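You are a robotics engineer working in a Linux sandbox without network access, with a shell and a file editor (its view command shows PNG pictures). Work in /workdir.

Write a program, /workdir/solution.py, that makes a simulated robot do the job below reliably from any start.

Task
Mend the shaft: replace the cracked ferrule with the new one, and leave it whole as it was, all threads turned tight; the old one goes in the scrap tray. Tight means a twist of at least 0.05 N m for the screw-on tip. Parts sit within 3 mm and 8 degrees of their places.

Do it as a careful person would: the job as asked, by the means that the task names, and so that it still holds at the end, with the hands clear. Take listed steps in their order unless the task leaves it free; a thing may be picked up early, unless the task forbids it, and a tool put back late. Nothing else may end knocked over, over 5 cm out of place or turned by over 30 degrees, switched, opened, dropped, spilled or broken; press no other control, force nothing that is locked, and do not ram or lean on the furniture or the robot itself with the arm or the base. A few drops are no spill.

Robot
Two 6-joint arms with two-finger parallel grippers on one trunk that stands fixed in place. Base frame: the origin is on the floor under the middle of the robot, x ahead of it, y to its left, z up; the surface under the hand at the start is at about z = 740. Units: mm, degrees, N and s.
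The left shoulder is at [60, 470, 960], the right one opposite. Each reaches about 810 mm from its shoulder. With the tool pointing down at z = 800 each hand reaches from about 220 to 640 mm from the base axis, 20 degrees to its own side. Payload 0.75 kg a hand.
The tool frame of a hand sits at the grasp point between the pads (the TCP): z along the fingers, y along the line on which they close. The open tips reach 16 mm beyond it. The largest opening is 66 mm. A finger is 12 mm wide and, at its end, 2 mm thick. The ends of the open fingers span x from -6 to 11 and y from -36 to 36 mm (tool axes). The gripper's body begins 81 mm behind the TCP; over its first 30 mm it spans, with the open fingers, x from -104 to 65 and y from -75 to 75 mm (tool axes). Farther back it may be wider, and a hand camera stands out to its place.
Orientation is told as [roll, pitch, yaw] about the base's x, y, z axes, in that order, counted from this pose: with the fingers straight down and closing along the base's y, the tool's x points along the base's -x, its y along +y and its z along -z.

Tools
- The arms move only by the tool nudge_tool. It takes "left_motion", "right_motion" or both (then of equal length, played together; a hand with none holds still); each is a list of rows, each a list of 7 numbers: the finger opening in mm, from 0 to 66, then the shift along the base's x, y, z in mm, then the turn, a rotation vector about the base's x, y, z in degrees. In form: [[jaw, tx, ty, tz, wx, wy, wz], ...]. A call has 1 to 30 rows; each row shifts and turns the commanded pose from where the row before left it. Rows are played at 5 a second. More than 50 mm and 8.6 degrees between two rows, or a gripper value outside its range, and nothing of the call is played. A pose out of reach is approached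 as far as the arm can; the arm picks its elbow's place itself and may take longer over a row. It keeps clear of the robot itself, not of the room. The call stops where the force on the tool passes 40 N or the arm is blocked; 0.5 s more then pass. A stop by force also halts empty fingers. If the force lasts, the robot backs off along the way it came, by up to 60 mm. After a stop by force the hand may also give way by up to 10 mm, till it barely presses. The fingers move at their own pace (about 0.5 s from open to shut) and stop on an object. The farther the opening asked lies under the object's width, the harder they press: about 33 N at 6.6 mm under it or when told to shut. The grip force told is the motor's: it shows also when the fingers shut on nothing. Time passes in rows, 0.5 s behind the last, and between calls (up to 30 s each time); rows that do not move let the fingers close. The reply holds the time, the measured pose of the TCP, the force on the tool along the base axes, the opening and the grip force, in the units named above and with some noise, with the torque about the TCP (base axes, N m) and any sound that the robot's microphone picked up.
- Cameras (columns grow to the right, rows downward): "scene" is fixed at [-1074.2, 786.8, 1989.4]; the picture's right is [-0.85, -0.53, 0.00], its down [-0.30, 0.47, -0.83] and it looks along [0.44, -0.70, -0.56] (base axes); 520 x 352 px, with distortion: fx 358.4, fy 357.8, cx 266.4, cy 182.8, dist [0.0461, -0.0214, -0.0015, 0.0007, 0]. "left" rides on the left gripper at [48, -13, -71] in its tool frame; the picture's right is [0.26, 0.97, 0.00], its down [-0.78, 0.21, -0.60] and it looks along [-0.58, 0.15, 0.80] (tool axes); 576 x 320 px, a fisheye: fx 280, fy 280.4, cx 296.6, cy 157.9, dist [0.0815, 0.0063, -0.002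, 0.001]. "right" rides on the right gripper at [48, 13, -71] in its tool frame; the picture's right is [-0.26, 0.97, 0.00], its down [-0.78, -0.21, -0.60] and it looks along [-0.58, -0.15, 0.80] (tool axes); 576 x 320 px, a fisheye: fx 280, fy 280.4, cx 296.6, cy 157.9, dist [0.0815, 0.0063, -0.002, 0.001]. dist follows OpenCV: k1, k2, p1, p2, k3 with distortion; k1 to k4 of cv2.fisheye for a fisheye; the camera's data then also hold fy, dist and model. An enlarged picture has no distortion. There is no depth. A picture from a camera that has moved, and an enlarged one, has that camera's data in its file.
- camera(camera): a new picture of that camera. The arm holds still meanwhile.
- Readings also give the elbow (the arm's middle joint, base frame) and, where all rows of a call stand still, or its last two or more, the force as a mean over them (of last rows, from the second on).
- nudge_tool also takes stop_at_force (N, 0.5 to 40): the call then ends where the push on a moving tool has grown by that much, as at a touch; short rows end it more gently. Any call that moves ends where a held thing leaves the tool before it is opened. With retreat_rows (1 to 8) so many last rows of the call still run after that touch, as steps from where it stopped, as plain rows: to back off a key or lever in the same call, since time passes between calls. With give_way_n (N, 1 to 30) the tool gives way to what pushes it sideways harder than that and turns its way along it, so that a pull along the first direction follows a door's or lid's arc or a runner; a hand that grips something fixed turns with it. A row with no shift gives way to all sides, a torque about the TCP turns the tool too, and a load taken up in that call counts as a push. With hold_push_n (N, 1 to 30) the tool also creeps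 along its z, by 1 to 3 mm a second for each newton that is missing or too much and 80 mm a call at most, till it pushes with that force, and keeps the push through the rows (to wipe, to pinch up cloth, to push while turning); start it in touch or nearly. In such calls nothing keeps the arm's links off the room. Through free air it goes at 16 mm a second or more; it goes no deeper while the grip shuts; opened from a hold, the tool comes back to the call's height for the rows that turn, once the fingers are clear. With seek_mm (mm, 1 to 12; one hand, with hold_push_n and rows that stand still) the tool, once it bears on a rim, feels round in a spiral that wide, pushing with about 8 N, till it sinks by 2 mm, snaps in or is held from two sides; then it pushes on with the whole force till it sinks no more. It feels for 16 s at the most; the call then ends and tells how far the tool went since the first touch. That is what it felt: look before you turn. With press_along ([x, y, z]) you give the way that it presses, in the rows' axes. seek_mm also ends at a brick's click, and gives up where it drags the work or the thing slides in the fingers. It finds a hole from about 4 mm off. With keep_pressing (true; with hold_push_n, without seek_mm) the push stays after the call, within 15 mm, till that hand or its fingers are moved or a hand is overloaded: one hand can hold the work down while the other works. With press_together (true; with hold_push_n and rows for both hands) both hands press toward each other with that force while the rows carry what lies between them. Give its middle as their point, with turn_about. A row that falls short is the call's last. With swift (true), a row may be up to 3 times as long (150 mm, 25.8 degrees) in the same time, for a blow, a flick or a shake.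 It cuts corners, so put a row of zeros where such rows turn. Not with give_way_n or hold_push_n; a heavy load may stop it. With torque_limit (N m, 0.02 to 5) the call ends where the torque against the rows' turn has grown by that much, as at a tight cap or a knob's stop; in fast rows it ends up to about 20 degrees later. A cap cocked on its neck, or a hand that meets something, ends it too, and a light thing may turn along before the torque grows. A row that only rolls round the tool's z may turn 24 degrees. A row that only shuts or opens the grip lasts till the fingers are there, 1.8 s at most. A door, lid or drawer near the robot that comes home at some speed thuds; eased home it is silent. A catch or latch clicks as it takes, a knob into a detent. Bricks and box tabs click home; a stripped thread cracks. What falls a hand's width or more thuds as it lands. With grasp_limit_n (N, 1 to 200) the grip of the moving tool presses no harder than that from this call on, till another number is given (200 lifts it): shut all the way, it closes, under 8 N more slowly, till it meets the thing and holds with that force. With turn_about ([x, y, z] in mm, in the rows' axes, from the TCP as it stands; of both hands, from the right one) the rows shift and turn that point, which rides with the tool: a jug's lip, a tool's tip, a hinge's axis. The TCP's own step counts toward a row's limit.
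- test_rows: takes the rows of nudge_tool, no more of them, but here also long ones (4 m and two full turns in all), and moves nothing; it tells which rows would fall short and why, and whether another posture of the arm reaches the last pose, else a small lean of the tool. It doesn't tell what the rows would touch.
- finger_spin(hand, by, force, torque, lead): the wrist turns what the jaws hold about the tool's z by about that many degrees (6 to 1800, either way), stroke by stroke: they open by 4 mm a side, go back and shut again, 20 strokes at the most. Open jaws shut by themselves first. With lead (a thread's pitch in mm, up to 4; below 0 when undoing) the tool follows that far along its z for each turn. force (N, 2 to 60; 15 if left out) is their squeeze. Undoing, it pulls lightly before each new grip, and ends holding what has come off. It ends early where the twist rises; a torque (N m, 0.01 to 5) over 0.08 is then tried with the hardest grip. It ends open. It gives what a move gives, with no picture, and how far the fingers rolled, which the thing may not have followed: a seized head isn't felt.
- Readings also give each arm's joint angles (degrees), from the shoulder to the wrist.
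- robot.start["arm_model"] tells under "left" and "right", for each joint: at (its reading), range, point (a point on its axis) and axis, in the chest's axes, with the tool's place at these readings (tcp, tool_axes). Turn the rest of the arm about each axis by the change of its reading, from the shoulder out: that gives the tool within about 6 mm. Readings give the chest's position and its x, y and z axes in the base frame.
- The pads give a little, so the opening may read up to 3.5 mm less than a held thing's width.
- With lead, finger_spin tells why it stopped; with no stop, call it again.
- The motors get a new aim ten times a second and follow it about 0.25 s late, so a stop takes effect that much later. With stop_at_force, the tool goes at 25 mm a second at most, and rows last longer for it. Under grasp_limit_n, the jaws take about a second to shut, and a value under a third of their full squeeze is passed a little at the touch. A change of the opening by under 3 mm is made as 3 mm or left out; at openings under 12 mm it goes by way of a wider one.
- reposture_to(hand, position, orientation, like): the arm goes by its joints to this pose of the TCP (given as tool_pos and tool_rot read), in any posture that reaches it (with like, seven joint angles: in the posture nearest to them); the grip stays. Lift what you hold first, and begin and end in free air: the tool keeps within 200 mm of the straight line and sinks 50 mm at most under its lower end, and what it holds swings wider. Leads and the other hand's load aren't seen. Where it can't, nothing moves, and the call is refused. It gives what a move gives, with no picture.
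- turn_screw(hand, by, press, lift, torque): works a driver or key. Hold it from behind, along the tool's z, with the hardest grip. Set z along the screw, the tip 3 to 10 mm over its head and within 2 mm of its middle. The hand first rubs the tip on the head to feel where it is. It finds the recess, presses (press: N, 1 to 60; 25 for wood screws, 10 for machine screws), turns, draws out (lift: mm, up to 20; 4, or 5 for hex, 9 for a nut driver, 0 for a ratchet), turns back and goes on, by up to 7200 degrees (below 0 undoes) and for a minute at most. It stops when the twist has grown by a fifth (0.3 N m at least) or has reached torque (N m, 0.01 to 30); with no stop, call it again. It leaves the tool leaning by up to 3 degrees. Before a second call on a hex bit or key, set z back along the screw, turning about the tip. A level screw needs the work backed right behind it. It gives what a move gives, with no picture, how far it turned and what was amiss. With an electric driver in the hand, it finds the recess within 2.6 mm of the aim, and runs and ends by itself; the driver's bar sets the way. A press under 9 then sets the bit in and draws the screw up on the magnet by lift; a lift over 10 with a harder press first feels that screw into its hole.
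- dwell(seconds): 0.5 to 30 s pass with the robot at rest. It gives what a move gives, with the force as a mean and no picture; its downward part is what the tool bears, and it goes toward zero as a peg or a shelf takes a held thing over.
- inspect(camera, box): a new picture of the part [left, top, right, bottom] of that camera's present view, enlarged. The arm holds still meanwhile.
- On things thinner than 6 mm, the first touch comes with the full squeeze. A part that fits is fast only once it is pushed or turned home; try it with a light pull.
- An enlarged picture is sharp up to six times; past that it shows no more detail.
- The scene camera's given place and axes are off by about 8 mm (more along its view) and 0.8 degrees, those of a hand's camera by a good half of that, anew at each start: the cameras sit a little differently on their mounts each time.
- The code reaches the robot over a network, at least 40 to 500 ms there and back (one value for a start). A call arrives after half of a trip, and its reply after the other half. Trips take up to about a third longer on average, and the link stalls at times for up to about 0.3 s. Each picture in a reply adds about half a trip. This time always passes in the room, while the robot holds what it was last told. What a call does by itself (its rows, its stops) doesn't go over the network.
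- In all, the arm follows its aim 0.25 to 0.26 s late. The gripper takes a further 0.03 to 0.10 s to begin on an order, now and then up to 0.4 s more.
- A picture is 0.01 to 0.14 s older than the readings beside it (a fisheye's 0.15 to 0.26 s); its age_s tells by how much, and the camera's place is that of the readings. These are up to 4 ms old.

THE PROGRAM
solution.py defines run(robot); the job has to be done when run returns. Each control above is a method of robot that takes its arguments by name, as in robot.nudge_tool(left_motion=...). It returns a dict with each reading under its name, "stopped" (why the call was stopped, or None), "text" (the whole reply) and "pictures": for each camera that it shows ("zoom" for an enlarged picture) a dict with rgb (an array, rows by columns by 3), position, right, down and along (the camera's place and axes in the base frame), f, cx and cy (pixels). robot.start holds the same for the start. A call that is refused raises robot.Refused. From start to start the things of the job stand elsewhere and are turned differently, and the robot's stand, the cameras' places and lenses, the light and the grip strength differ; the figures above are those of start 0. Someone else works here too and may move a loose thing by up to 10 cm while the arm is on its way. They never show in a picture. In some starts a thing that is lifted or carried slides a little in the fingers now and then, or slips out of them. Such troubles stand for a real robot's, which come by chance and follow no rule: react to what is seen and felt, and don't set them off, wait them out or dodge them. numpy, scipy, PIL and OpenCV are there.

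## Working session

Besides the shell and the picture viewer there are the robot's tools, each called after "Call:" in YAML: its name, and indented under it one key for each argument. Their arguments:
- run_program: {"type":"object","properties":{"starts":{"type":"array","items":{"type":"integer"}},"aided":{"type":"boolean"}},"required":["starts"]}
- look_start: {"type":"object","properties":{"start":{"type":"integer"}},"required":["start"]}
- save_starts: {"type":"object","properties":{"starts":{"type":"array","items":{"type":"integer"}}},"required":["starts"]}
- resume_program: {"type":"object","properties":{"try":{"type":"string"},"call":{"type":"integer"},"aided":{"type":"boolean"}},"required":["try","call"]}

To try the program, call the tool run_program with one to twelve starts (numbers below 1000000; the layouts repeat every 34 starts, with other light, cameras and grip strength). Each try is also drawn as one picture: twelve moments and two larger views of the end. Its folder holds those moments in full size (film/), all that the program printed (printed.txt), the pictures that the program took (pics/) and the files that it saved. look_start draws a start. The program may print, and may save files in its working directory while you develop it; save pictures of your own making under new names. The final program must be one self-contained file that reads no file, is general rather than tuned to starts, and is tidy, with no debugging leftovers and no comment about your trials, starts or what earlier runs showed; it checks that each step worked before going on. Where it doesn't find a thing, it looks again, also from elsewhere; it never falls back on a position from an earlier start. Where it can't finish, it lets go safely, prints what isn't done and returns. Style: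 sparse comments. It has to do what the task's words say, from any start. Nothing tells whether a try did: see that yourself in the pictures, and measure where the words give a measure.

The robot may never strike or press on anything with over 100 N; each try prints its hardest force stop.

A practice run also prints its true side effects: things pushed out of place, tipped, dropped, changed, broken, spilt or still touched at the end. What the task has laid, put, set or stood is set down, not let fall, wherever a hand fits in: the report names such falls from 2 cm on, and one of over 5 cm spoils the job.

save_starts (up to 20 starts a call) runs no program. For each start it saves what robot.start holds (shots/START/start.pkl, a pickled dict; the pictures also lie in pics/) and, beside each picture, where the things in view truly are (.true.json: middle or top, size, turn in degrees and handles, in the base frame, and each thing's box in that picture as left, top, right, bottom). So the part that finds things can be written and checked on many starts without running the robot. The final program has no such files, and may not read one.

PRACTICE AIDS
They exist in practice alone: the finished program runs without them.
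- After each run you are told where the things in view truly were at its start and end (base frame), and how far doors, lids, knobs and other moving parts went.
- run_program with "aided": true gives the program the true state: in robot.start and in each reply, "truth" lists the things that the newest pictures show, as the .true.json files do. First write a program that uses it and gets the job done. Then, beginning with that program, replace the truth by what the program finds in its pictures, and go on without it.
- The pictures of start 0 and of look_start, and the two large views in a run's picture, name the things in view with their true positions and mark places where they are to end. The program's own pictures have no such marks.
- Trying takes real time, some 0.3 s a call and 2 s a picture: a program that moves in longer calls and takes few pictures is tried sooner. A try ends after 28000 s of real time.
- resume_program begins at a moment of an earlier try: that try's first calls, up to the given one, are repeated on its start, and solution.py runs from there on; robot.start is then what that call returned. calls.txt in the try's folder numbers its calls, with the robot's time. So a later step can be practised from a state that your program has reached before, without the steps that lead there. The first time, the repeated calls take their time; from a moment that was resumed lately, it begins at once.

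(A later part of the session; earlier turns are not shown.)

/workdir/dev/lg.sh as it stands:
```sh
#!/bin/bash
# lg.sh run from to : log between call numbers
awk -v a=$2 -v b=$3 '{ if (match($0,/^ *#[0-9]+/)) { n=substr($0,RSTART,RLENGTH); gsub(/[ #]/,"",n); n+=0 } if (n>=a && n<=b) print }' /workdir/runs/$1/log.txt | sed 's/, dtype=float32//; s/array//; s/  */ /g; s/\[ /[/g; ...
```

Call:
run_program:
  starts: [184,151,152,154,156,157,158,159,160,162,165,170]

```text
start 184: the program ran to its end; ended at 998 s after 521 calls; force stops 0; side effects: none; picture: runs/043_start184/film.png
truly, at the start (base frame, mm): new ferrule middle [308.0, 164.0, 759.0], turned 66.0 degrees; scrap top [345.0, -153.0, 744.0], turned -121.0 degrees; tip parts board middle [315.0, 111.0, 747.0], turned -62.0 degrees; ferrule leaflet middle [600.0, 81.0, 873.0], turned -92.0 degrees; scrap tray middle [345.0, -153.0, 752.0], turned -121.0 degrees; green tip tin middle [388.0, 350.0, 749.0], turned -90.0 degrees; card box right front ear middle [311.0, 452.0, 741.0], turned to -0.0 degrees (shut 90.0, open 0.0); card box right side middle [401.0, 452.0, 741.0], turned to 0.0 degrees (shut 90.0, open 0.0)
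truly, at the end (base frame, mm): new ferrule middle [428.0, -45.0, 830.0], turned 9.0 degrees; brass collar middle [429.0, -45.0, 844.0], turned -91.0 degrees; screw-on tip middle [428.0, -45.0, 854.0], turned -79.0 degrees; cracked ferrule middle [347.0, -157.0, 754.0], turned -165.0 degrees; scrap top [345.0, -153.0, 744.0], turned -121.0 degrees; card box right front ear middle [311.0, 452.0, 741.0], turned to -0.0 degrees (shut 90.0, open 0.0); green tip tin middle [388.0, 350.0, 749.0], turned -90.0 degrees; card box right side middle [401.0, 452.0, 741.0], turned to 0.0 degrees (shut 90.0, open 0.0); card box wall top middle [288.0, 560.0, 741.0], turned to -0.0 degrees (shut 90.0, open 0.0); card box inner wall middle [264.0, 560.0, 741.0], turned to 0.0 degrees (shut 90.0, open 0.0); card box front wall middle [313.0, 560.0, 741.0], turned to -0.0 degrees (shut 90.0, open 0.0); card box middle [401.0, 560.0, 741.0], turned -90.0 degrees; card box right back ear middle [489.0, 452.0, 741.0], turned to 0.0 degrees (shut 90.0, open 0.0); card box left front ear middle [311.0, 668.0, 741.0], turned to -0.0 degrees (shut 90.0, open 0.0); card box back wall middle [490.0, 560.0, 741.0], turned to -0.0 degrees (shut 90.0, open 0.0); scrap tray middle [345.0, -153.0, 752.0], turned -121.0 degrees
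truly, parts that move: card box right front ear turns from 90 (shut) to 0 (open) degrees: -0 at the start, -0 to -0 on the way, -0 at the end; card box right side turns from 90 (shut) to 0 (open) degrees: 0 at the start, 0 to 0 on the way, 0 at the end; card box right back ear turns from 90 (shut) to 0 (open) degrees: 0 at the start, 0 to 0 on the way, 0 at the end; card box wall top turns from 90 (shut) to 0 (open) degrees: -0 at the start, -0 to -0 on the way, -0 at the end; card box inner wall turns from 90 (shut) to 0 (open) degrees: 0 at the start, 0 to 0 on the way, 0 at the end; card box front wall turns from 90 (shut) to 0 (open) degrees: -0 at the start, -0 to -0 on the way, -0 at the end; card box left front ear turns from 90 (shut) to 0 (open) degrees: -0 at the start, -0 to -0 on the way, -0 at the end; card box back wall turns from 90 (shut) to 0 (open) degrees: -0 at the start, -0 to -0 on the way, -0 at the end
The shaft is mended and the cracked ferrule is in the scrap tray.
calls 521 sim 997.8 cpu 23

start 151: the program ran to its end; ended at 862 s after 461 calls; force stops 0; side effects: none; picture: runs/043_start151/film.png
truly, at the start (base frame, mm): new ferrule middle [478.0, 92.0, 750.0], turned -179.0 degrees; brass collar middle [428.0, -45.0, 844.0], turned -90.0 degrees; screw-on tip middle [428.0, -45.0, 854.0], turned -90.0 degrees; cracked ferrule middle [428.0, -45.0, 830.0], turned -90.0 degrees; scrap top [339.0, -176.0, 744.0], turned -68.0 degrees; tip parts board middle [327.0, 70.0, 747.0], turned -118.0 degrees; scrap tray middle [339.0, -176.0, 752.0], turned -68.0 degrees; green tip tin middle [388.0, 350.0, 749.0], turned -90.0 degrees; ferrule leaflet middle [662.0, 4.0, 873.0], turned -77.0 degrees; card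 box right front ear middle [311.0, 452.0, 741.0], turned to -0.0 degrees (shut 90.0, open 0.0); card box right side middle [401.0, 452.0, 741.0], turned to 0.0 degrees (shut 90.0, open 0.0)
truly, at the end (base frame, mm): new ferrule middle [428.0, -45.0, 830.0], turned -72.0 degrees; brass collar middle [428.0, -45.0, 844.0], turned -91.0 degrees; screw-on tip middle [428.0, -45.0, 854.0], turned 123.0 degrees; cracked ferrule middle [339.0, -176.0, 754.0], turned -131.0 degrees; scrap top [339.0, -176.0, 744.0], turned -68.0 degrees; card box right front ear middle [311.0, 452.0, 741.0], turned to -0.0 degrees (shut 90.0, open 0.0); green tip tin middle [388.0, 350.0, 749.0], turned -90.0 degrees; card box right side middle [401.0, 452.0, 741.0], turned to 0.0 degrees (shut 90.0, open 0.0); card box wall top middle [288.0, 560.0, 741.0], turned to -0.0 degrees (shut 90.0, open 0.0); card box inner wall middle [264.0, 560.0, 741.0], turned to 0.0 degrees (shut 90.0, open 0.0); card box front wall middle [313.0, 560.0, 741.0], turned to -0.0 degrees (shut 90.0, open 0.0); card box middle [402.0, 560.0, 741.0], turned -90.0 degrees; card box right back ear middle [489.0, 452.0, 741.0], turned to 0.0 degrees (shut 90.0, open 0.0); scrap tray middle [339.0, -176.0, 752.0], turned -68.0 degrees; card box left front ear middle [311.0, 668.0, 741.0], turned to -0.0 degrees (shut 90.0, open 0.0); card box back wall middle [490.0, 560.0, 741.0], turned to -0.0 degrees (shut 90.0, open 0.0)
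truly, parts that move: card box right front ear turns from 90 (shut) to 0 (open) degrees: -0 at the start, -0 to -0 on the way, -0 at the end; card box right side turns from 90 (shut) to 0 (open) degrees: 0 at the start, 0 to 0 on the way, 0 at the end; card box right back ear turns from 90 (shut) to 0 (open) degrees: 0 at the start, 0 to 0 on the way, 0 at the end; card box wall top turns from 90 (shut) to 0 (open) degrees: -0 at the start, -0 to -0 on the way, -0 at the end; card box inner wall turns from 90 (shut) to 0 (open) degrees: 0 at the start, 0 to 0 on the way, 0 at the end; card box front wall turns from 90 (shut) to 0 (open) degrees: -0 at the start, -0 to -0 on the way, -0 at the end; card box left front ear turns from 90 (shut) to 0 (open) degrees: -0 at the start, -0 to -0 on the way, -0 at the end; card box back wall turns from 90 (shut) to 0 (open) degrees: -0 at the start, -0 to -0 on the way, -0 at the end
The shaft is mended and the cracked ferrule is in the scrap tray.
calls 461 sim 862.3 cpu 23

start 152: the program ran to its end; ended at 745 s after 427 calls; force stops 0; side effects: none; picture: runs/043_start152/film.png
truly, at the start (base frame, mm): new ferrule middle [293.0, 125.0, 750.0], turned 37.0 degrees; brass collar middle [428.0, 105.0, 844.0], turned -90.0 degrees; screw-on tip middle [428.0, 105.0, 854.0], turned -90.0 degrees; cracked ferrule middle [428.0, 105.0, 830.0], turned -90.0 degrees; scrap top [449.0, 9.0, 744.0], turned 0.0 degrees; scrap tray middle [449.0, 9.0, 752.0], turned 0.0 degrees; tip parts board middle [326.0, 281.0, 747.0], turned -100.0 degrees; ferrule leaflet middle [649.0, 135.0, 873.0], turned -86.0 degrees; green tip tin middle [388.0, 500.0, 749.0], turned -90.0 degrees
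truly, at the end (base frame, mm): new ferrule middle [428.0, 105.0, 830.0], turned 77.0 degrees; brass collar middle [428.0, 104.0, 844.0], turned -90.0 degrees; screw-on tip middle [428.0, 105.0, 854.0], turned 116.0 degrees; cracked ferrule middle [453.0, 8.0, 754.0], turned -74.0 degrees; scrap top [449.0, 9.0, 744.0], turned 0.0 degrees; green tip tin middle [388.0, 500.0, 749.0], turned -90.0 degrees; tip parts board middle [326.0, 281.0, 747.0], turned -100.0 degrees; card box right front ear middle [311.0, 602.0, 741.0], turned to -0.0 degrees (shut 90.0, open 0.0); card box right side middle [402.0, 602.0, 741.0], turned to 0.0 degrees (shut 90.0, open 0.0); card box right back ear middle [489.0, 602.0, 741.0], turned to 0.0 degrees (shut 90.0, open 0.0); card box front wall middle [313.0, 710.0, 741.0], turned to -0.0 degrees (shut 90.0, open 0.0); card box wall top middle [288.0, 710.0, 741.0], turned to -0.0 degrees (shut 90.0, open 0.0); card box inner wall middle [264.0, 710.0, 741.0], turned to 0.0 degrees (shut 90.0, open 0.0); card box middle [402.0, 710.0, 741.0], turned -90.0 degrees
truly, parts that move: card box right side turns from 90 (shut) to 0 (open) degrees: 0 at the start, 0 to 0 on the way, 0 at the end; card box right back ear turns from 90 (shut) to 0 (open) degrees: 0 at the start, 0 to 0 on the way, 0 at the end; card box right front ear turns from 90 (shut) to 0 (open) degrees: -0 at the start, -0 to -0 on the way, -0 at the end; card box right lid wing turns from 90 (shut) to 0 (open) degrees: 0 at the start, 0 to 0 on the way, 0 at the end; card box front wall turns from 90 (shut) to 0 (open) degrees: -0 at the start, -0 to -0 on the way, -0 at the end; card box wall top turns from 90 (shut) to 0 (open) degrees: -0 at the start, -0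 to -0 on the way, -0 at the end; card box inner wall turns from 90 (shut) to 0 (open) degrees: 0 at the start, 0 to 0 on the way, 0 at the end
The shaft is mended and the cracked ferrule is in the scrap tray.
calls 427 sim 744.9 cpu 20

start 154: the program ran to its end; ended at 746 s after 426 calls; force stops 0; side effects: none; picture: runs/043_start154/film.png
truly, at the start (base frame, mm): screw-on tip middle [428.0, -45.0, 854.0], turned -90.0 degrees; cracked ferrule middle [428.0, -45.0, 830.0], turned -90.0 degrees; scrap top [348.0, -93.0, 744.0], turned 7.0 degrees; tip parts board middle [334.0, 98.0, 747.0], turned -85.0 degrees; green tip tin middle [388.0, 350.0, 749.0], turned -90.0 degrees; scrap tray middle [348.0, -93.0, 752.0], turned 7.0 degrees; ferrule leaflet middle [663.0, 10.0, 873.0], turned -80.0 degrees; card box right front ear middle [311.0, 452.0, 741.0], turned to -0.0 degrees (shut 90.0, open 0.0); card box right side middle [401.0, 452.0, 741.0], turned to 0.0 degrees (shut 90.0, open 0.0); card box right back ear middle [489.0, 452.0, 741.0], turned to 0.0 degrees (shut 90.0, open 0.0)
truly, at the end (base frame, mm): new ferrule middle [428.0, -45.0, 830.0], turned -99.0 degrees; brass collar middle [429.0, -45.0, 844.0], turned -77.0 degrees; screw-on tip middle [428.0, -45.0, 854.0], turned 124.0 degrees; cracked ferrule middle [351.0, -93.0, 754.0], turned -45.0 degrees; scrap top [348.0, -92.0, 744.0], turned 7.0 degrees; card box right front ear middle [311.0, 452.0, 741.0], turned to -0.0 degrees (shut 90.0, open 0.0); green tip tin middle [388.0, 350.0, 749.0], turned -90.0 degrees; card box right side middle [401.0, 452.0, 741.0], turned to 0.0 degrees (shut 90.0, open 0.0); card box wall top middle [288.0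, 560.0, 741.0], turned to -0.0 degrees (shut 90.0, open 0.0); card box inner wall middle [264.0, 560.0, 741.0], turned to 0.0 degrees (shut 90.0, open 0.0); card box front wall middle [313.0, 560.0, 741.0], turned to -0.0 degrees (shut 90.0, open 0.0); card box middle [402.0, 560.0, 741.0], turned -90.0 degrees; card box right back ear middle [489.0, 452.0, 741.0], turned to 0.0 degrees (shut 90.0, open 0.0); card box left front ear middle [311.0, 668.0, 741.0], turned to -0.0 degrees (shut 90.0, open 0.0); card box back wall middle [490.0, 560.0, 741.0], turned to -0.0 degrees (shut 90.0, open 0.0); card box left side middle [402.0, 668.0, 741.0], turned to 0.0 degrees (shut 90.0, open 0.0)
truly, parts that move: card box right front ear turns from 90 (shut) to 0 (open) degrees: -0 at the start, -0 to -0 on the way, -0 at the end; card box right side turns from 90 (shut) to 0 (open) degrees: 0 at the start, 0 to 0 on the way, 0 at the end; card box right back ear turns from 90 (shut) to 0 (open) degrees: 0 at the start, 0 to 0 on the way, 0 at the end; card box wall top turns from 90 (shut) to 0 (open) degrees: -0 at the start, -0 to -0 on the way, -0 at the end; card box inner wall turns from 90 (shut) to 0 (open) degrees: 0 at the start, 0 to 0 on the way, 0 at the end; card box front wall turns from 90 (shut) to 0 (open) degrees: -0 at the start, -0 to -0 on the way, -0 at the end; card box left front ear turns from 90 (shut) to 0 (open) degrees: -0 at the start, -0 to -0 on the way, -0 at the end; card box back wall turns from 90 (shut) to 0 (open) degrees: -0 at the start, -0 to -0 on the way, -0 at the end
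The shaft is mended and the cracked ferrule is in the scrap tray.
calls 426 sim 745.9 cpu 20

start 156: the program ran to its end; ended at 584 s after 389 calls; force stops 0; side effects: none; picture: runs/043_start156/film.png
truly, at the start (base frame, mm): new ferrule middle [334.0, 198.0, 759.0], turned 53.0 degrees; brass collar middle [428.0, 105.0, 844.0], turned -90.0 degrees; screw-on tip middle [428.0, 105.0, 854.0], turned -90.0 degrees; cracked ferrule middle [428.0, 105.0, 830.0], turned -90.0 degrees; scrap top [374.0, -47.0, 744.0], turned -117.0 degrees; tip parts board middle [344.0, 243.0, 747.0], turned -75.0 degrees; green tip tin middle [388.0, 500.0, 749.0], turned -90.0 degrees; ferrule leaflet middle [655.0, 201.0, 873.0], turned -107.0 degrees; scrap tray middle [374.0, -47.0, 752.0], turned -117.0 degrees; card box right side middle [402.0, 602.0, 741.0], turned to 0.0 degrees (shut 90.0, open 0.0); card box right back ear middle [489.0, 602.0, 741.0], turned to 0.0 degrees (shut 90.0, open 0.0); card box right front ear middle [311.0, 602.0, 741.0], turned to -0.0 degrees (shut 90.0, open 0.0); card box right lid wing middle [575.0, 612.0, 741.0], turned to 0.0 degrees (shut 90.0, open 0.0)
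truly, at the end (base frame, mm): new ferrule middle [428.0, 105.0, 830.0], turned 97.0 degrees; brass collar middle [428.0, 104.0, 844.0], turned -90.0 degrees; screw-on tip middle [428.0, 105.0, 854.0], turned 111.0 degrees; cracked ferrule middle [376.0, -54.0, 754.0], turned -74.0 degrees; scrap top [374.0, -47.0, 744.0], turned -117.0 degrees; green tip tin middle [388.0, 500.0, 749.0], turned -90.0 degrees; card box right front ear middle [311.0, 602.0, 741.0], turned to -0.0 degrees (shut 90.0, open 0.0); tip parts board middle [344.0, 243.0, 747.0], turned -75.0 degrees; card box right side middle [402.0, 602.0, 741.0], turned to 0.0 degrees (shut 90.0, open 0.0); card box right back ear middle [489.0, 602.0, 741.0], turned to 0.0 degrees (shut 90.0, open 0.0); card box front wall middle [313.0, 710.0, 741.0], turned to -0.0 degrees (shut 90.0, open 0.0); card box wall top middle [288.0, 710.0, 741.0], turned to -0.0 degrees (shut 90.0, open 0.0); card box inner wall middle [264.0, 710.0, 741.0], turned to 0.0 degrees (shut 90.0, open 0.0); card box middle [402.0, 710.0, 741.0], turned -90.0 degrees; card box right lid wing middle [575.0, 612.0, 741.0], turned to 0.0 degrees (shut 90.0, open 0.0)
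truly, parts that move: card box right side turns from 90 (shut) to 0 (open) degrees: 0 at the start, 0 to 0 on the way, 0 at the end; card box right back ear turns from 90 (shut) to 0 (open) degrees: 0 at the start, 0 to 0 on the way, 0 at the end; card box right front ear turns from 90 (shut) to 0 (open) degrees: -0 at the start, -0 to -0 on the way, -0 at the end; card box right lid wing turns from 90 (shut) to 0 (open) degrees: 0 at the start, 0 to 0 on the way, 0 at the end; card box front wall turns from 90 (shut) to 0 (open) degrees: -0 at the start, -0 to -0 on the way, -0 at the end; card box wall top turns from 90 (shut) to 0 (open) degrees: -0 at the start, -0 to -0 on the way, -0 at the end; card box inner wall turns from 90 (shut) to 0 (open) degrees: 0 at the start, 0 to 0 on the way, 0 at the end
The shaft is mended and the cracked ferrule is in the scrap tray.
calls 389 sim 583.5 cpu 20

start 157: the program ran to its end; ended at 1069 s after 544 calls; force stops 0; side effects: none; picture: runs/043_start157/film.png
truly, at the start (base frame, mm): new ferrule middle [369.0, 180.0, 759.0], turned -143.0 degrees; brass collar middle [378.0, 5.0, 844.0], turned -90.0 degrees; screw-on tip middle [378.0, 5.0, 854.0], turned -90.0 degrees; cracked ferrule middle [378.0, 5.0, 830.0], turned -90.0 degrees; scrap top [390.0, -142.0, 744.0], turned -77.0 degrees; tip parts board middle [384.0, 189.0, 747.0], turned -124.0 degrees; scrap tray middle [390.0, -142.0, 752.0], turned -77.0 degrees; green tip tin middle [338.0, 400.0, 749.0], turned -90.0 degrees; ferrule leaflet middle [643.0, 32.0, 873.0], turned -79.0 degrees
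truly, at the end (base frame, mm): new ferrule middle [378.0, 5.0, 830.0], turned -157.0 degrees; brass collar middle [203.0, -35.0, 744.0], turned -103.0 degrees; screw-on tip middle [298.0, 76.0, 746.0], turned -89.0 degrees; cracked ferrule middle [396.0, -147.0, 754.0], turned -135.0 degrees; scrap top [390.0, -142.0, 744.0], turned -77.0 degrees; green tip tin middle [338.0, 400.0, 749.0], turned -90.0 degrees; card box right front ear middle [261.0, 502.0, 741.0], turned to -0.0 degrees (shut 90.0, open 0.0); card box right side middle [352.0, 502.0, 741.0], turned to 0.0 degrees (shut 90.0, open 0.0); card box right back ear middle [439.0, 502.0, 741.0], turned to 0.0 degrees (shut 90.0, open 0.0); card box front wall middle [263.0, 610.0, 741.0], turned to -0.0 degrees (shut 90.0, open 0.0); card box wall top middle [238.0, 610.0, 741.0], turned to -0.0 degrees (shut 90.0, open 0.0); card box inner wall middle [214.0, 610.0, 741.0], turned to 0.0 degrees (shut 90.0, open 0.0); card box middle [352.0, 610.0, 741.0], turned -90.0 degrees; tip parts board middle [384.0, 189.0, 747.0], turned -124.0 degrees; card box back wall middle [440.0, 610.0, 741.0], turned to -0.0 degrees (shut 90.0, open 0.0); card box right lid wing middle [525.0, 512.0, 741.0], turned to 0.0 degrees (shut 90.0, open 0.0)
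truly, parts that move: card box right side turns from 90 (shut) to 0 (open) degrees: 0 at the start, 0 to 0 on the way, 0 at the end; card box right front ear turns from 90 (shut) to 0 (open) degrees: -0 at the start, -0 to -0 on the way, -0 at the end; card box right back ear turns from 90 (shut) to 0 (open) degrees: 0 at the start, 0 to 0 on the way, 0 at the end; card box right lid wing turns from 90 (shut) to 0 (open) degrees: 0 at the start, 0 to 0 on the way, 0 at the end; card box front wall turns from 90 (shut) to 0 (open) degrees: -0 at the start, -0 to -0 on the way, -0 at the end; card box back wall turns from 90 (shut) to 0 (open) degrees: -0 at the start, -0 to -0 on the way, -0 at the end; card box lid turns from 90 (shut) to 0 (open) degrees: -0 at the start, -0 to -0 on the way, -0 at the end; card box lid flap turns from 90 (shut) to 0 (open) degrees: 0 at the start, 0 to 0 on the way, 0 at the end
#278 trouble: the collar is no longer where it was
#321 trouble: the left arm stopped: it fell short
#339 trouble: the left arm stopped: it fell short
#484 trouble: the collar was not found
#523 trouble: the left arm stopped: it fell short
#541 trouble: the left arm stopped: it fell short
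Stopped: the left arm stopped: it fell short. Not done: fit the collar, screw the tip on tight, check the scrap tray.
calls 544 sim 1069.3 cpu 39

start 158: the program ran to its end; ended at 769 s after 462 calls; force stops 0; side effects: none; picture: runs/043_start158/film.png
truly, at the start (base frame, mm): new ferrule middle [415.0, 148.0, 750.0], turned -94.0 degrees; brass collar middle [428.0, 55.0, 844.0], turned -90.0 degrees; screw-on tip middle [428.0, 55.0, 854.0], turned -90.0 degrees; cracked ferrule middle [428.0, 55.0, 830.0], turned -90.0 degrees; scrap top [442.0, -118.0, 744.0], turned -82.0 degrees; scrap tray middle [442.0, -118.0, 752.0], turned -82.0 degrees; tip parts board middle [304.0, 76.0, 747.0], turned -105.0 degrees; ferrule leaflet middle [689.0, 53.0, 873.0], turned -83.0 degrees
truly, at the end (base frame, mm): new ferrule middle [428.0, 55.0, 830.0], turned -95.0 degrees; brass collar middle [428.0, 55.0, 844.0], turned -17.0 degrees; screw-on tip middle [428.0, 55.0, 854.0], turned -141.0 degrees; cracked ferrule middle [447.0, -122.0, 754.0], turned -150.0 degrees; scrap top [442.0, -118.0, 744.0], turned -82.0 degrees; green tip tin middle [388.0, 450.0, 749.0], turned -90.0 degrees; card box right front ear middle [311.0, 552.0, 741.0], turned to -0.0 degrees (shut 90.0, open 0.0); card box right side middle [401.0, 552.0, 741.0], turned to 0.0 degrees (shut 90.0, open 0.0); card box inner wall middle [264.0, 660.0, 741.0], turned to 0.0 degrees (shut 90.0, open 0.0); card box wall top middle [288.0, 660.0, 741.0], turned to -0.0 degrees (shut 90.0, open 0.0); card box front wall middle [313.0, 660.0, 741.0], turned to -0.0 degrees (shut 90.0, open 0.0); card box right back ear middle [489.0, 552.0, 741.0], turned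 to 0.0 degrees (shut 90.0, open 0.0); card box middle [401.0, 660.0, 741.0], turned -90.0 degrees
truly, parts that move: card box right front ear turns from 90 (shut) to 0 (open) degrees: -0 at the start, -0 to -0 on the way, -0 at the end; card box right side turns from 90 (shut) to 0 (open) degrees: 0 at the start, 0 to 0 on the way, 0 at the end; card box right back ear turns from 90 (shut) to 0 (open) degrees: 0 at the start, 0 to 0 on the way, 0 at the end; card box right lid wing turns from 90 (shut) to 0 (open) degrees: 0 at the start, 0 to 0 on the way, 0 at the end; card box inner wall turns from 90 (shut) to 0 (open) degrees: 0 at the start, 0 to 0 on the way, 0 at the end; card box wall top turns from 90 (shut) to 0 (open) degrees: -0 at the start, -0 to -0 on the way, -0 at the end; card box front wall turns from 90 (shut) to 0 (open) degrees: -0 at the start, -0 to -0 on the way, -0 at the end
The shaft is mended and the cracked ferrule is in the scrap tray.
calls 462 sim 769.2 cpu 21

start 159: the program ran to its end; ended at 610 s after 415 calls; force stops 0; side effects: none; picture: runs/043_start159/film.png
truly, at the start (base frame, mm): new ferrule middle [326.0, -56.0, 750.0], turned -94.0 degrees; brass collar middle [378.0, -95.0, 844.0], turned -90.0 degrees; screw-on tip middle [378.0, -95.0, 854.0], turned -90.0 degrees; cracked ferrule middle [378.0, -95.0, 830.0], turned -90.0 degrees; scrap top [356.0, -256.0, 744.0], turned -63.0 degrees; tip parts board middle [362.0, 86.0, 747.0], turned -74.0 degrees; scrap tray middle [356.0, -256.0, 752.0], turned -63.0 degrees; green tip tin middle [338.0, 300.0, 749.0], turned -90.0 degrees; ferrule leaflet middle [658.0, -36.0, 873.0], turned -71.0 degrees; tip press leaflet middle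 [698.0, -603.0, 1253.0], turned -90.0 degrees
truly, at the end (base frame, mm): new ferrule middle [378.0, -95.0, 830.0], turned -48.0 degrees; brass collar middle [378.0, -95.0, 844.0], turned -92.0 degrees; screw-on tip middle [378.0, -95.0, 854.0], turned 123.0 degrees; cracked ferrule middle [361.0, -258.0, 754.0], turned -105.0 degrees; scrap top [356.0, -256.0, 744.0], turned -63.0 degrees; card box right front ear middle [261.0, 402.0, 741.0], turned to -0.0 degrees (shut 90.0, open 0.0); card box right side middle [351.0, 402.0, 741.0], turned to 0.0 degrees (shut 90.0, open 0.0); card box front wall middle [263.0, 510.0, 741.0], turned to -0.0 degrees (shut 90.0, open 0.0); card box wall top middle [238.0, 510.0, 741.0], turned to -0.0 degrees (shut 90.0, open 0.0); card box inner wall middle [214.0, 510.0, 741.0], turned to 0.0 degrees (shut 90.0, open 0.0); green tip tin middle [338.0, 300.0, 749.0], turned -90.0 degrees; card box middle [351.0, 510.0, 741.0], turned -90.0 degrees; scrap tray middle [356.0, -256.0, 752.0], turned -63.0 degrees; card box right back ear middle [439.0, 402.0, 741.0], turned to 0.0 degrees (shut 90.0, open 0.0); card box back wall middle [440.0, 510.0, 741.0], turned to -0.0 degrees (shut 90.0, open 0.0); card box left front ear middle [261.0, 618.0, 741.0], turned to -0.0 degrees (shut 90.0, open 0.0)
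truly, parts that move: card box right side turns from 90 (shut) to 0 (open) degrees: 0 at the start, 0 to 0 on the way, 0 at the end; card box right front ear turns from 90 (shut) to 0 (open) degrees: -0 at the start, -0 to -0 on the way, -0 at the end; card box right lid wing turns from 90 (shut) to 0 (open) degrees: 0 at the start, 0 to 0 on the way, 0 at the end; card box front wall turns from 90 (shut) to 0 (open) degrees: -0 at the start, -0 to -0 on the way, -0 at the end; card box right back ear turns from 90 (shut) to 0 (open) degrees: 0 at the start, 0 to 0 on the way, 0 at the end; card box wall top turns from 90 (shut) to 0 (open) degrees: -0 at the start, -0 to -0 on the way, -0 at the end; card box inner wall turns from 90 (shut) to 0 (open) degrees: 0 at the start, 0 to 0 on the way, 0 at the end; card box back wall turns from 90 (shut) to 0 (open) degrees: -0 at the start, -0 to -0 on the way, -0 at the end
The shaft is mended and the cracked ferrule is in the scrap tray.
calls 415 sim 609.8 cpu 19

start 160: the program ran to its end; ended at 676 s after 405 calls; force stops 0; side effects: none; picture: runs/043_start160/film.png
truly, at the start (base frame, mm): new ferrule middle [528.0, 169.0, 750.0], turned -154.0 degrees; brass collar middle [428.0, 55.0, 844.0], turned -90.0 degrees; screw-on tip middle [428.0, 55.0, 854.0], turned -90.0 degrees; cracked ferrule middle [428.0, 55.0, 830.0], turned -90.0 degrees; scrap top [381.0, -97.0, 744.0], turned -64.0 degrees; scrap tray middle [381.0, -97.0, 752.0], turned -64.0 degrees; tip parts board middle [328.0, 222.0, 747.0], turned -77.0 degrees; green tip tin middle [388.0, 450.0, 749.0], turned -90.0 degrees; ferrule leaflet middle [683.0, 55.0, 873.0], turned -85.0 degrees
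truly, at the end (base frame, mm): new ferrule middle [428.0, 55.0, 830.0], turned -170.0 degrees; brass collar middle [428.0, 54.0, 844.0], turned -91.0 degrees; screw-on tip middle [428.0, 55.0, 854.0], turned 115.0 degrees; cracked ferrule middle [387.0, -102.0, 754.0], turned -105.0 degrees; scrap top [381.0, -97.0, 744.0], turned -64.0 degrees; green tip tin middle [388.0, 450.0, 749.0], turned -90.0 degrees; card box right front ear middle [311.0, 552.0, 741.0], turned to -0.0 degrees (shut 90.0, open 0.0); card box right side middle [402.0, 552.0, 741.0], turned to 0.0 degrees (shut 90.0, open 0.0); tip parts board middle [328.0, 222.0, 747.0], turned -77.0 degrees; card box front wall middle [313.0, 660.0, 741.0], turned to -0.0 degrees (shut 90.0, open 0.0); card box inner wall middle [264.0, 660.0, 741.0], turned to 0.0 degrees (shut 90.0, open 0.0); card box right back ear middle [489.0, 552.0, 741.0], turned to 0.0 degrees (shut 90.0, open 0.0); card box middle [402.0, 660.0, 741.0], turned -90.0 degrees; card box back wall middle [490.0, 660.0, 741.0], turned to -0.0 degrees (shut 90.0, open 0.0)
truly, parts that move: card box right front ear turns from 90 (shut) to 0 (open) degrees: -0 at the start, -0 to -0 on the way, -0 at the end; card box right side turns from 90 (shut) to 0 (open) degrees: 0 at the start, 0 to 0 on the way, 0 at the end; card box right back ear turns from 90 (shut) to 0 (open) degrees: 0 at the start, 0 to 0 on the way, 0 at the end; card box right lid wing turns from 90 (shut) to 0 (open) degrees: 0 at the start, 0 to 0 on the way, 0 at the end; card box front wall turns from 90 (shut) to 0 (open) degrees: -0 at the start, -0 to -0 on the way, -0 at the end; card box inner wall turns from 90 (shut) to 0 (open) degrees: 0 at the start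, 0 to 0 on the way, 0 at the end; card box back wall turns from 90 (shut) to 0 (open) degrees: -0 at the start, -0 to -0 on the way, -0 at the end
The shaft is mended and the cracked ferrule is in the scrap tray.
calls 405 sim 675.8 cpu 19

start 162: the program ran to its end; ended at 681 s after 473 calls; force stops 0; side effects: none; picture: runs/043_start162/film.png
truly, at the start (base frame, mm): new ferrule middle [354.0, 98.0, 759.0], turned 163.0 degrees; scrap top [387.0, -84.0, 744.0], turned -61.0 degrees; scrap tray middle [387.0, -84.0, 752.0], turned -61.0 degrees; tip parts board middle [292.0, 112.0, 747.0], turned -93.0 degrees
truly, at the end (base frame, mm): new ferrule middle [428.0, 55.0, 830.0], turned 103.0 degrees; brass collar middle [428.0, 54.0, 844.0], turned -92.0 degrees; screw-on tip middle [428.0, 55.0, 854.0], turned 92.0 degrees; cracked ferrule middle [390.0, -89.0, 754.0], turned -105.0 degrees; scrap top [387.0, -84.0, 744.0], turned -61.0 degrees; green tip tin middle [388.0, 450.0, 749.0], turned -90.0 degrees; card box right side middle [402.0, 552.0, 741.0], turned to 0.0 degrees (shut 90.0, open 0.0); card box inner wall middle [264.0, 660.0, 741.0], turned to 0.0 degrees (shut 90.0, open 0.0); card box wall top middle [288.0, 660.0, 741.0], turned to -0.0 degrees (shut 90.0, open 0.0); card box middle [402.0, 660.0, 741.0], turned -90.0 degrees; tip parts board middle [292.0, 112.0, 747.0], turned -93.0 degrees
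truly, parts that move: card box right side turns from 90 (shut) to 0 (open) degrees: 0 at the start, 0 to 0 on the way, 0 at the end; card box right back ear turns from 90 (shut) to 0 (open) degrees: 0 at the start, 0 to 0 on the way, 0 at the end; card box right front ear turns from 90 (shut) to 0 (open) degrees: -0 at the start, -0 to -0 on the way, -0 at the end; card box right lid wing turns from 90 (shut) to 0 (open) degrees: 0 at the start, 0 to 0 on the way, 0 at the end; card box inner wall turns from 90 (shut) to 0 (open) degrees: 0 at the start, 0 to 0 on the way, 0 at the end; card box wall top turns from 90 (shut) to 0 (open) degrees: -0 at the start, -0 to -0 on the way, -0 at the end
#286 trouble: the fingers missed the tip
The shaft is mended and the cracked ferrule is in the scrap tray.
calls 473 sim 681.0 cpu 22

start 165: the program ran to its end; ended at 614 s after 418 calls; force stops 0; side effects: none; picture: runs/043_start165/film.png
truly, at the start (base frame, mm): new ferrule middle [488.0, -32.0, 750.0], turned -68.0 degrees; brass collar middle [428.0, 55.0, 844.0], turned -90.0 degrees; screw-on tip middle [428.0, 55.0, 854.0], turned -90.0 degrees; cracked ferrule middle [428.0, 55.0, 830.0], turned -90.0 degrees; scrap top [316.0, -68.0, 744.0], turned -114.0 degrees; tip parts board middle [348.0, 152.0, 747.0], turned -124.0 degrees; scrap tray middle [316.0, -68.0, 752.0], turned -114.0 degrees; ferrule leaflet middle [706.0, 95.0, 873.0], turned -89.0 degrees; green tip tin middle [388.0, 450.0, 749.0], turned -90.0 degrees
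truly, at the end (base frame, mm): new ferrule middle [428.0, 55.0, 830.0], turned -83.0 degrees; brass collar middle [428.0, 55.0, 844.0], turned -74.0 degrees; screw-on tip middle [428.0, 55.0, 854.0], turned 123.0 degrees; cracked ferrule middle [319.0, -72.0, 754.0], turned -74.0 degrees; scrap top [316.0, -68.0, 744.0], turned -114.0 degrees; green tip tin middle [388.0, 450.0, 749.0], turned -90.0 degrees; card box right front ear middle [311.0, 552.0, 741.0], turned to -0.0 degrees (shut 90.0, open 0.0); card box right side middle [401.0, 552.0, 741.0], turned to 0.0 degrees (shut 90.0, open 0.0); card box right back ear middle [489.0, 552.0, 741.0], turned to 0.0 degrees (shut 90.0, open 0.0); card box front wall middle [313.0, 660.0, 741.0], turned to -0.0 degrees (shut 90.0, open 0.0); card box inner wall middle [264.0, 660.0, 741.0], turned to 0.0 degrees (shut 90.0, open 0.0); card box middle [401.0, 660.0, 741.0], turned -90.0 degrees; tip parts board middle [348.0, 152.0, 747.0], turned -124.0 degrees; card box back wall middle [490.0, 660.0, 741.0], turned to -0.0 degrees (shut 90.0, open 0.0); card box right lid wing middle [575.0, 562.0, 741.0], turned to 0.0 degrees (shut 90.0, open 0.0)
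truly, parts that move: card box right side turns from 90 (shut) to 0 (open) degrees: 0 at the start, 0 to 0 on the way, 0 at the end; card box right back ear turns from 90 (shut) to 0 (open) degrees: 0 at the start, 0 to 0 on the way, 0 at the end; card box right front ear turns from 90 (shut) to 0 (open) degrees: -0 at the start, -0 to -0 on the way, -0 at the end; card box right lid wing turns from 90 (shut) to 0 (open) degrees: 0 at the start, 0 to 0 on the way, 0 at the end; card box wall top turns from 90 (shut) to 0 (open) degrees: -0 at the start, -0 to -0 on the way, -0 at the end; card box front wall turns from 90 (shut) to 0 (open) degrees: -0 at the start, -0 to -0 on the way, -0 at the end; card box inner wall turns from 90 (shut) to 0 (open) degrees: 0 at the start, 0 to 0 on the way, 0 at the end; card box back wall turns from 90 (shut) to 0 (open) degrees: -0 at the start, -0 to -0 on the way, -0 at the end
The shaft is mended and the cracked ferrule is in the scrap tray.
calls 418 sim 613.7 cpu 19

start 170: the program ran to its end; ended at 1042 s after 549 calls; force stops 0; side effects: none; picture: runs/043_start170/film.png
truly, at the start (base frame, mm): new ferrule middle [288.0, 162.0, 759.0], turned 49.0 degrees; brass collar middle [428.0, 5.0, 844.0], turned -90.0 degrees; screw-on tip middle [428.0, 5.0, 854.0], turned -90.0 degrees; cracked ferrule middle [428.0, 5.0, 830.0], turned -90.0 degrees; scrap top [363.0, -125.0, 744.0], turned -48.0 degrees; scrap tray middle [363.0, -125.0, 752.0], turned -48.0 degrees; tip parts board middle [322.0, 110.0, 747.0], turned -99.0 degrees; ferrule leaflet middle [628.0, 43.0, 873.0], turned -85.0 degrees; green tip tin middle [388.0, 400.0, 749.0], turned -90.0 degrees
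truly, at the end (base frame, mm): new ferrule middle [428.0, 5.0, 830.0], turned -173.0 degrees; brass collar middle [428.0, 4.0, 844.0], turned -92.0 degrees; screw-on tip middle [428.0, 5.0, 854.0], turned -123.0 degrees; cracked ferrule middle [366.0, -131.0, 754.0], turned -90.0 degrees; scrap top [363.0, -125.0, 744.0], turned -48.0 degrees; green tip tin middle [388.0, 400.0, 749.0], turned -90.0 degrees; card box right side middle [402.0, 502.0, 741.0], turned to 0.0 degrees (shut 90.0, open 0.0); card box inner wall middle [264.0, 610.0, 741.0], turned to 0.0 degrees (shut 90.0, open 0.0); card box front wall middle [313.0, 610.0, 741.0], turned to -0.0 degrees (shut 90.0, open 0.0); card box right back ear middle [489.0, 502.0, 741.0], turned to 0.0 degrees (shut 90.0, open 0.0); card box middle [402.0, 610.0, 741.0], turned -90.0 degrees; card box back wall middle [490.0, 610.0, 741.0], turned to -0.0 degrees (shut 90.0, open 0.0); scrap tray middle [363.0, -125.0, 752.0], turned -48.0 degrees; card box right lid wing middle [575.0, 512.0, 741.0], turned to 0.0 degrees (shut 90.0, open 0.0); tip parts board middle [322.0, 110.0, 747.0], turned -99.0 degrees
truly, parts that move: card box right front ear turns from 90 (shut) to 0 (open) degrees: -0 at the start, -0 to -0 on the way, -0 at the end; card box right side turns from 90 (shut) to 0 (open) degrees: 0 at the start, 0 to 0 on the way, 0 at the end; card box right back ear turns from 90 (shut) to 0 (open) degrees: 0 at the start, 0 to 0 on the way, 0 at the end; card box right lid wing turns from 90 (shut) to 0 (open) degrees: 0 at the start, 0 to 0 on the way, 0 at the end; card box back wall turns from 90 (shut) to 0 (open) degrees: -0 at the start, -0 to -0 on the way, -0 at the end; card box lid turns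 from 90 (shut) to 0 (open) degrees: -0 at the start, -0 to -0 on the way, -0 at the end; card box lid flap turns from 90 (shut) to 0 (open) degrees: 0 at the start, 0 to 0 on the way, 0 at the end; card box front wall turns from 90 (shut) to 0 (open) degrees: -0 at the start, -0 to -0 on the way, -0 at the end
The shaft is mended and the cracked ferrule is in the scrap tray.
calls 549 sim 1042.2 cpu 24
```

```bash
cd /workdir; mkdir -p keep/src043 && cp src/*.py keep/src043/; dev/lg.sh 043_start157 276 340 | grep -v "^ *#.*g 6[56]\.\|BLOCK\|LIFT" | cut -c1-330 | sed 's/ M \[[^]]*\]//' | tail -62; grep -h "out of reach" runs/043_start157/log.txt | cut -c1-420 | head -3
```

```text
 FIND #291 collar 0.06 [272.16 35.08 741.31] tilt 90.0 col0 cr0 
 < examine False
 > map_bench 7
 > survey [387.18 19.91 740.] 300 7
 < survey ..
 MAP tray (([404., -129.]), '', -75) [560.11 33.29]
 < map_bench ..
 > search collar .. 0
 > examine collar [407. 117. 748.] 0
 #308 621s l [15.95 119.22 154.49] y-45 l3.9 F [3.21 -3.11 -0.36] g 49.8 0.0 
 FIND #309 collar 0.43 [405.12 117.74 747.71] tilt 90.0 col1 cr0 
 < examine False
 > examine collar [483.5 228. 748.] 0
 #310 625s l [86.24 228.26 155.55] y-30 l4.2 F [-2.17 1.54 -0.37] g 49.8 0.0 
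 FIND #311 collar 0.5 [478.96 227.1 746.94] tilt 90.0 col1 cr0 
 < examine False
 > examine collar [216.5 -19.5 748.] 0
 #312 630s l [-166.12 -17.01 157.75] y-73 l3.9 F [-1.47 3.53 -0.41] g 49.8 0.0 
 FIND #313 collar 0.75 [213.22 -20.94 744.27] tilt 0.0 col1 cr0 
 < examine True
 < search True
 > pick collar [216.75 -17.41 760.91]
 #314 634s l [-158.64 -27.19 152.69] y-135 l34.4 F [2.13 -3.74 -0.74] g 25.8 0.0 
 #315 637s l [-159.3 -26.84 63.47] y-135 l34.8 F [0.4 -0.1 1.8] g 25.8 0.0 
 > see_loose collar
 FIND #316 collar 0.94 [212.3 -20.43 743.78] tilt 0.0 col1 cr0 
 #317 640s l [-173.24 -37.21 22.33] y-135 l35.0 F [-0.6 2.3 1.2] g 25.8 0.1 
 > see_loose collar
 FIND #318 collar 0.97 [212.05 -20. 743.62] tilt 0.0 col1 cr0 
 #319 642s l [-173.7 -39.29 19.49] y-135 l34.9 F [-1.29 2.37 1.24] g 25.8 0.2 
 #320 644s l [-175.6 -41.5 12.68] y-135 l34.8 F [-0.9 2.5 1.3] g 25.8 0.1 
 #321 645s l [-175.5 -41.9 11.87] y-135 l34.8 F [-1.1 2.1 1.] g 25.8 0.0 left hand out of reach, approached as far as the arm can: row 2 (row 2: the arm would meet the robot's bo
 TROUBLE the left arm stopped: it fell short
> recover collar
 #322 646s l [-175.15 -43.22 12.31] y-135 l34.9 F [-1.25 2.77 1.29] g 30.0 0.1 
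 #323 649s l [-176.63 -43.84 147.35] y-135 l35.1 F [0.2 -0.1 -1.8] g 30.0 0.0 
 #324 650s l [-176.19 -44.13 147.64] y-135 l35.0 F [0. -2.5 -0.6] g 30.0 0.0 
 > check_shaft collar
 #325 654s l [-13.59 40.58 154.23] y-54 l25.8 F [2.4 -3.33 -0.36] g 49.8 0.1 
 #326 655s l [-13.55 40.86 150.97] y-54 l25.7 F [0.5 -0.3 1.1] g 49.8 0.0 
 #328 660s l [-36.37 20.18 154.75] y-14 l26.2 F [-1.16 2.74 0.2] g 49.8 0.1 
 #329 661s l [-36.96 21.12 151.19] y-14 l25.9 F [0.4 -0.9 0.9] g 49.8 0.1 
> fit collar
 > fetch collar [387.18 19.91 840.] ..
 > locate collar
 > examine collar [212.05 -20. 743.62] 0
 #331 665s l [-168.63 -14.97 153.42] y-73 l3.8 F [-1.17 3.77 -0.25] g 49.8 0.0 
 FIND #332 collar 0.79 [213.39 -21.1 743.33] tilt 0.0 col1 cr0 
 < examine True
 > pick collar [216.92 -17.57 759.97]
 #333 670s l [-159.68 -26.86 152.71] y-135 l34.5 F [2.1 -3.8 -0.5] g 25.8 0.0 
 #334 672s l [-159.5 -27.12 63.62] y-135 l34.7 F [-0.7 0.1 0.9] g 25.8 0.0 
 > see_loose collar
 FIND #335 collar 0.92 [211.62 -20.46 743.96] tilt 0.0 col1 cr0 
 #336 675s l [-174.98 -38.28 21.29] y-135 l35.1 F [-1.6 3.4 1.4] g 25.8 0.1 
 > see_loose collar
 FIND #337 collar 0.94 [211.74 -20.11 743.48] tilt 0.0 col1 cr0 
 #338 677s l [-173.65 -39.67 19.67] y-135 l35.1 F [-1.31 2.2 1.33] g 25.8 0.1 
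 #339 678s l [-177.1 -41.25 13.36] y-135 l35.0 F [-0.7 2.3 1.4] g 25.8 0.2 left hand out of reach, approached as far as the arm can: row 4 (row 4: the arm would meet the robot's 
 TROUBLE the left arm stopped: it fell short
> recover collar
 #340 680s l [-176.68 -41.93 12.57] y-135 l35.0 F [-1.21 2.27 1.33] g 29.7 0.0 
   #321 645s l [-175.5   -41.9    11.87] y-135 l34.8 F [-1.1  2.1  1. ] M [0.04, 0.07, -0.03] g 25.8 0.0 left hand out of reach, approached as far as the arm can: row 2 (row 2: the arm would meet the robot's body; short by 4.0 mm and 0.0 degrees)
   #339 678s l [-177.1   -41.25   13.36] y-135 l35.0 F [-0.7  2.3  1.4] M [0.06, 0.06, -0.06] g 25.8 0.2 left hand out of reach, approached as far as the arm can: row 4 (row 4: the arm would meet the robot's body; short by 3.0 mm and 0.0 degrees)
   #523 1026s l [-175.4   -41.98   12.77] y-135 l35.1 F [-0.7 -0.5  0.8] M [0.01, 0.03, -0.06] g 27.6 0.0 left hand out of reach, approached as far as the arm can: row 2 (row 2: the arm would meet the robot's body; short by 5.0 mm and 0.0 degrees)
```

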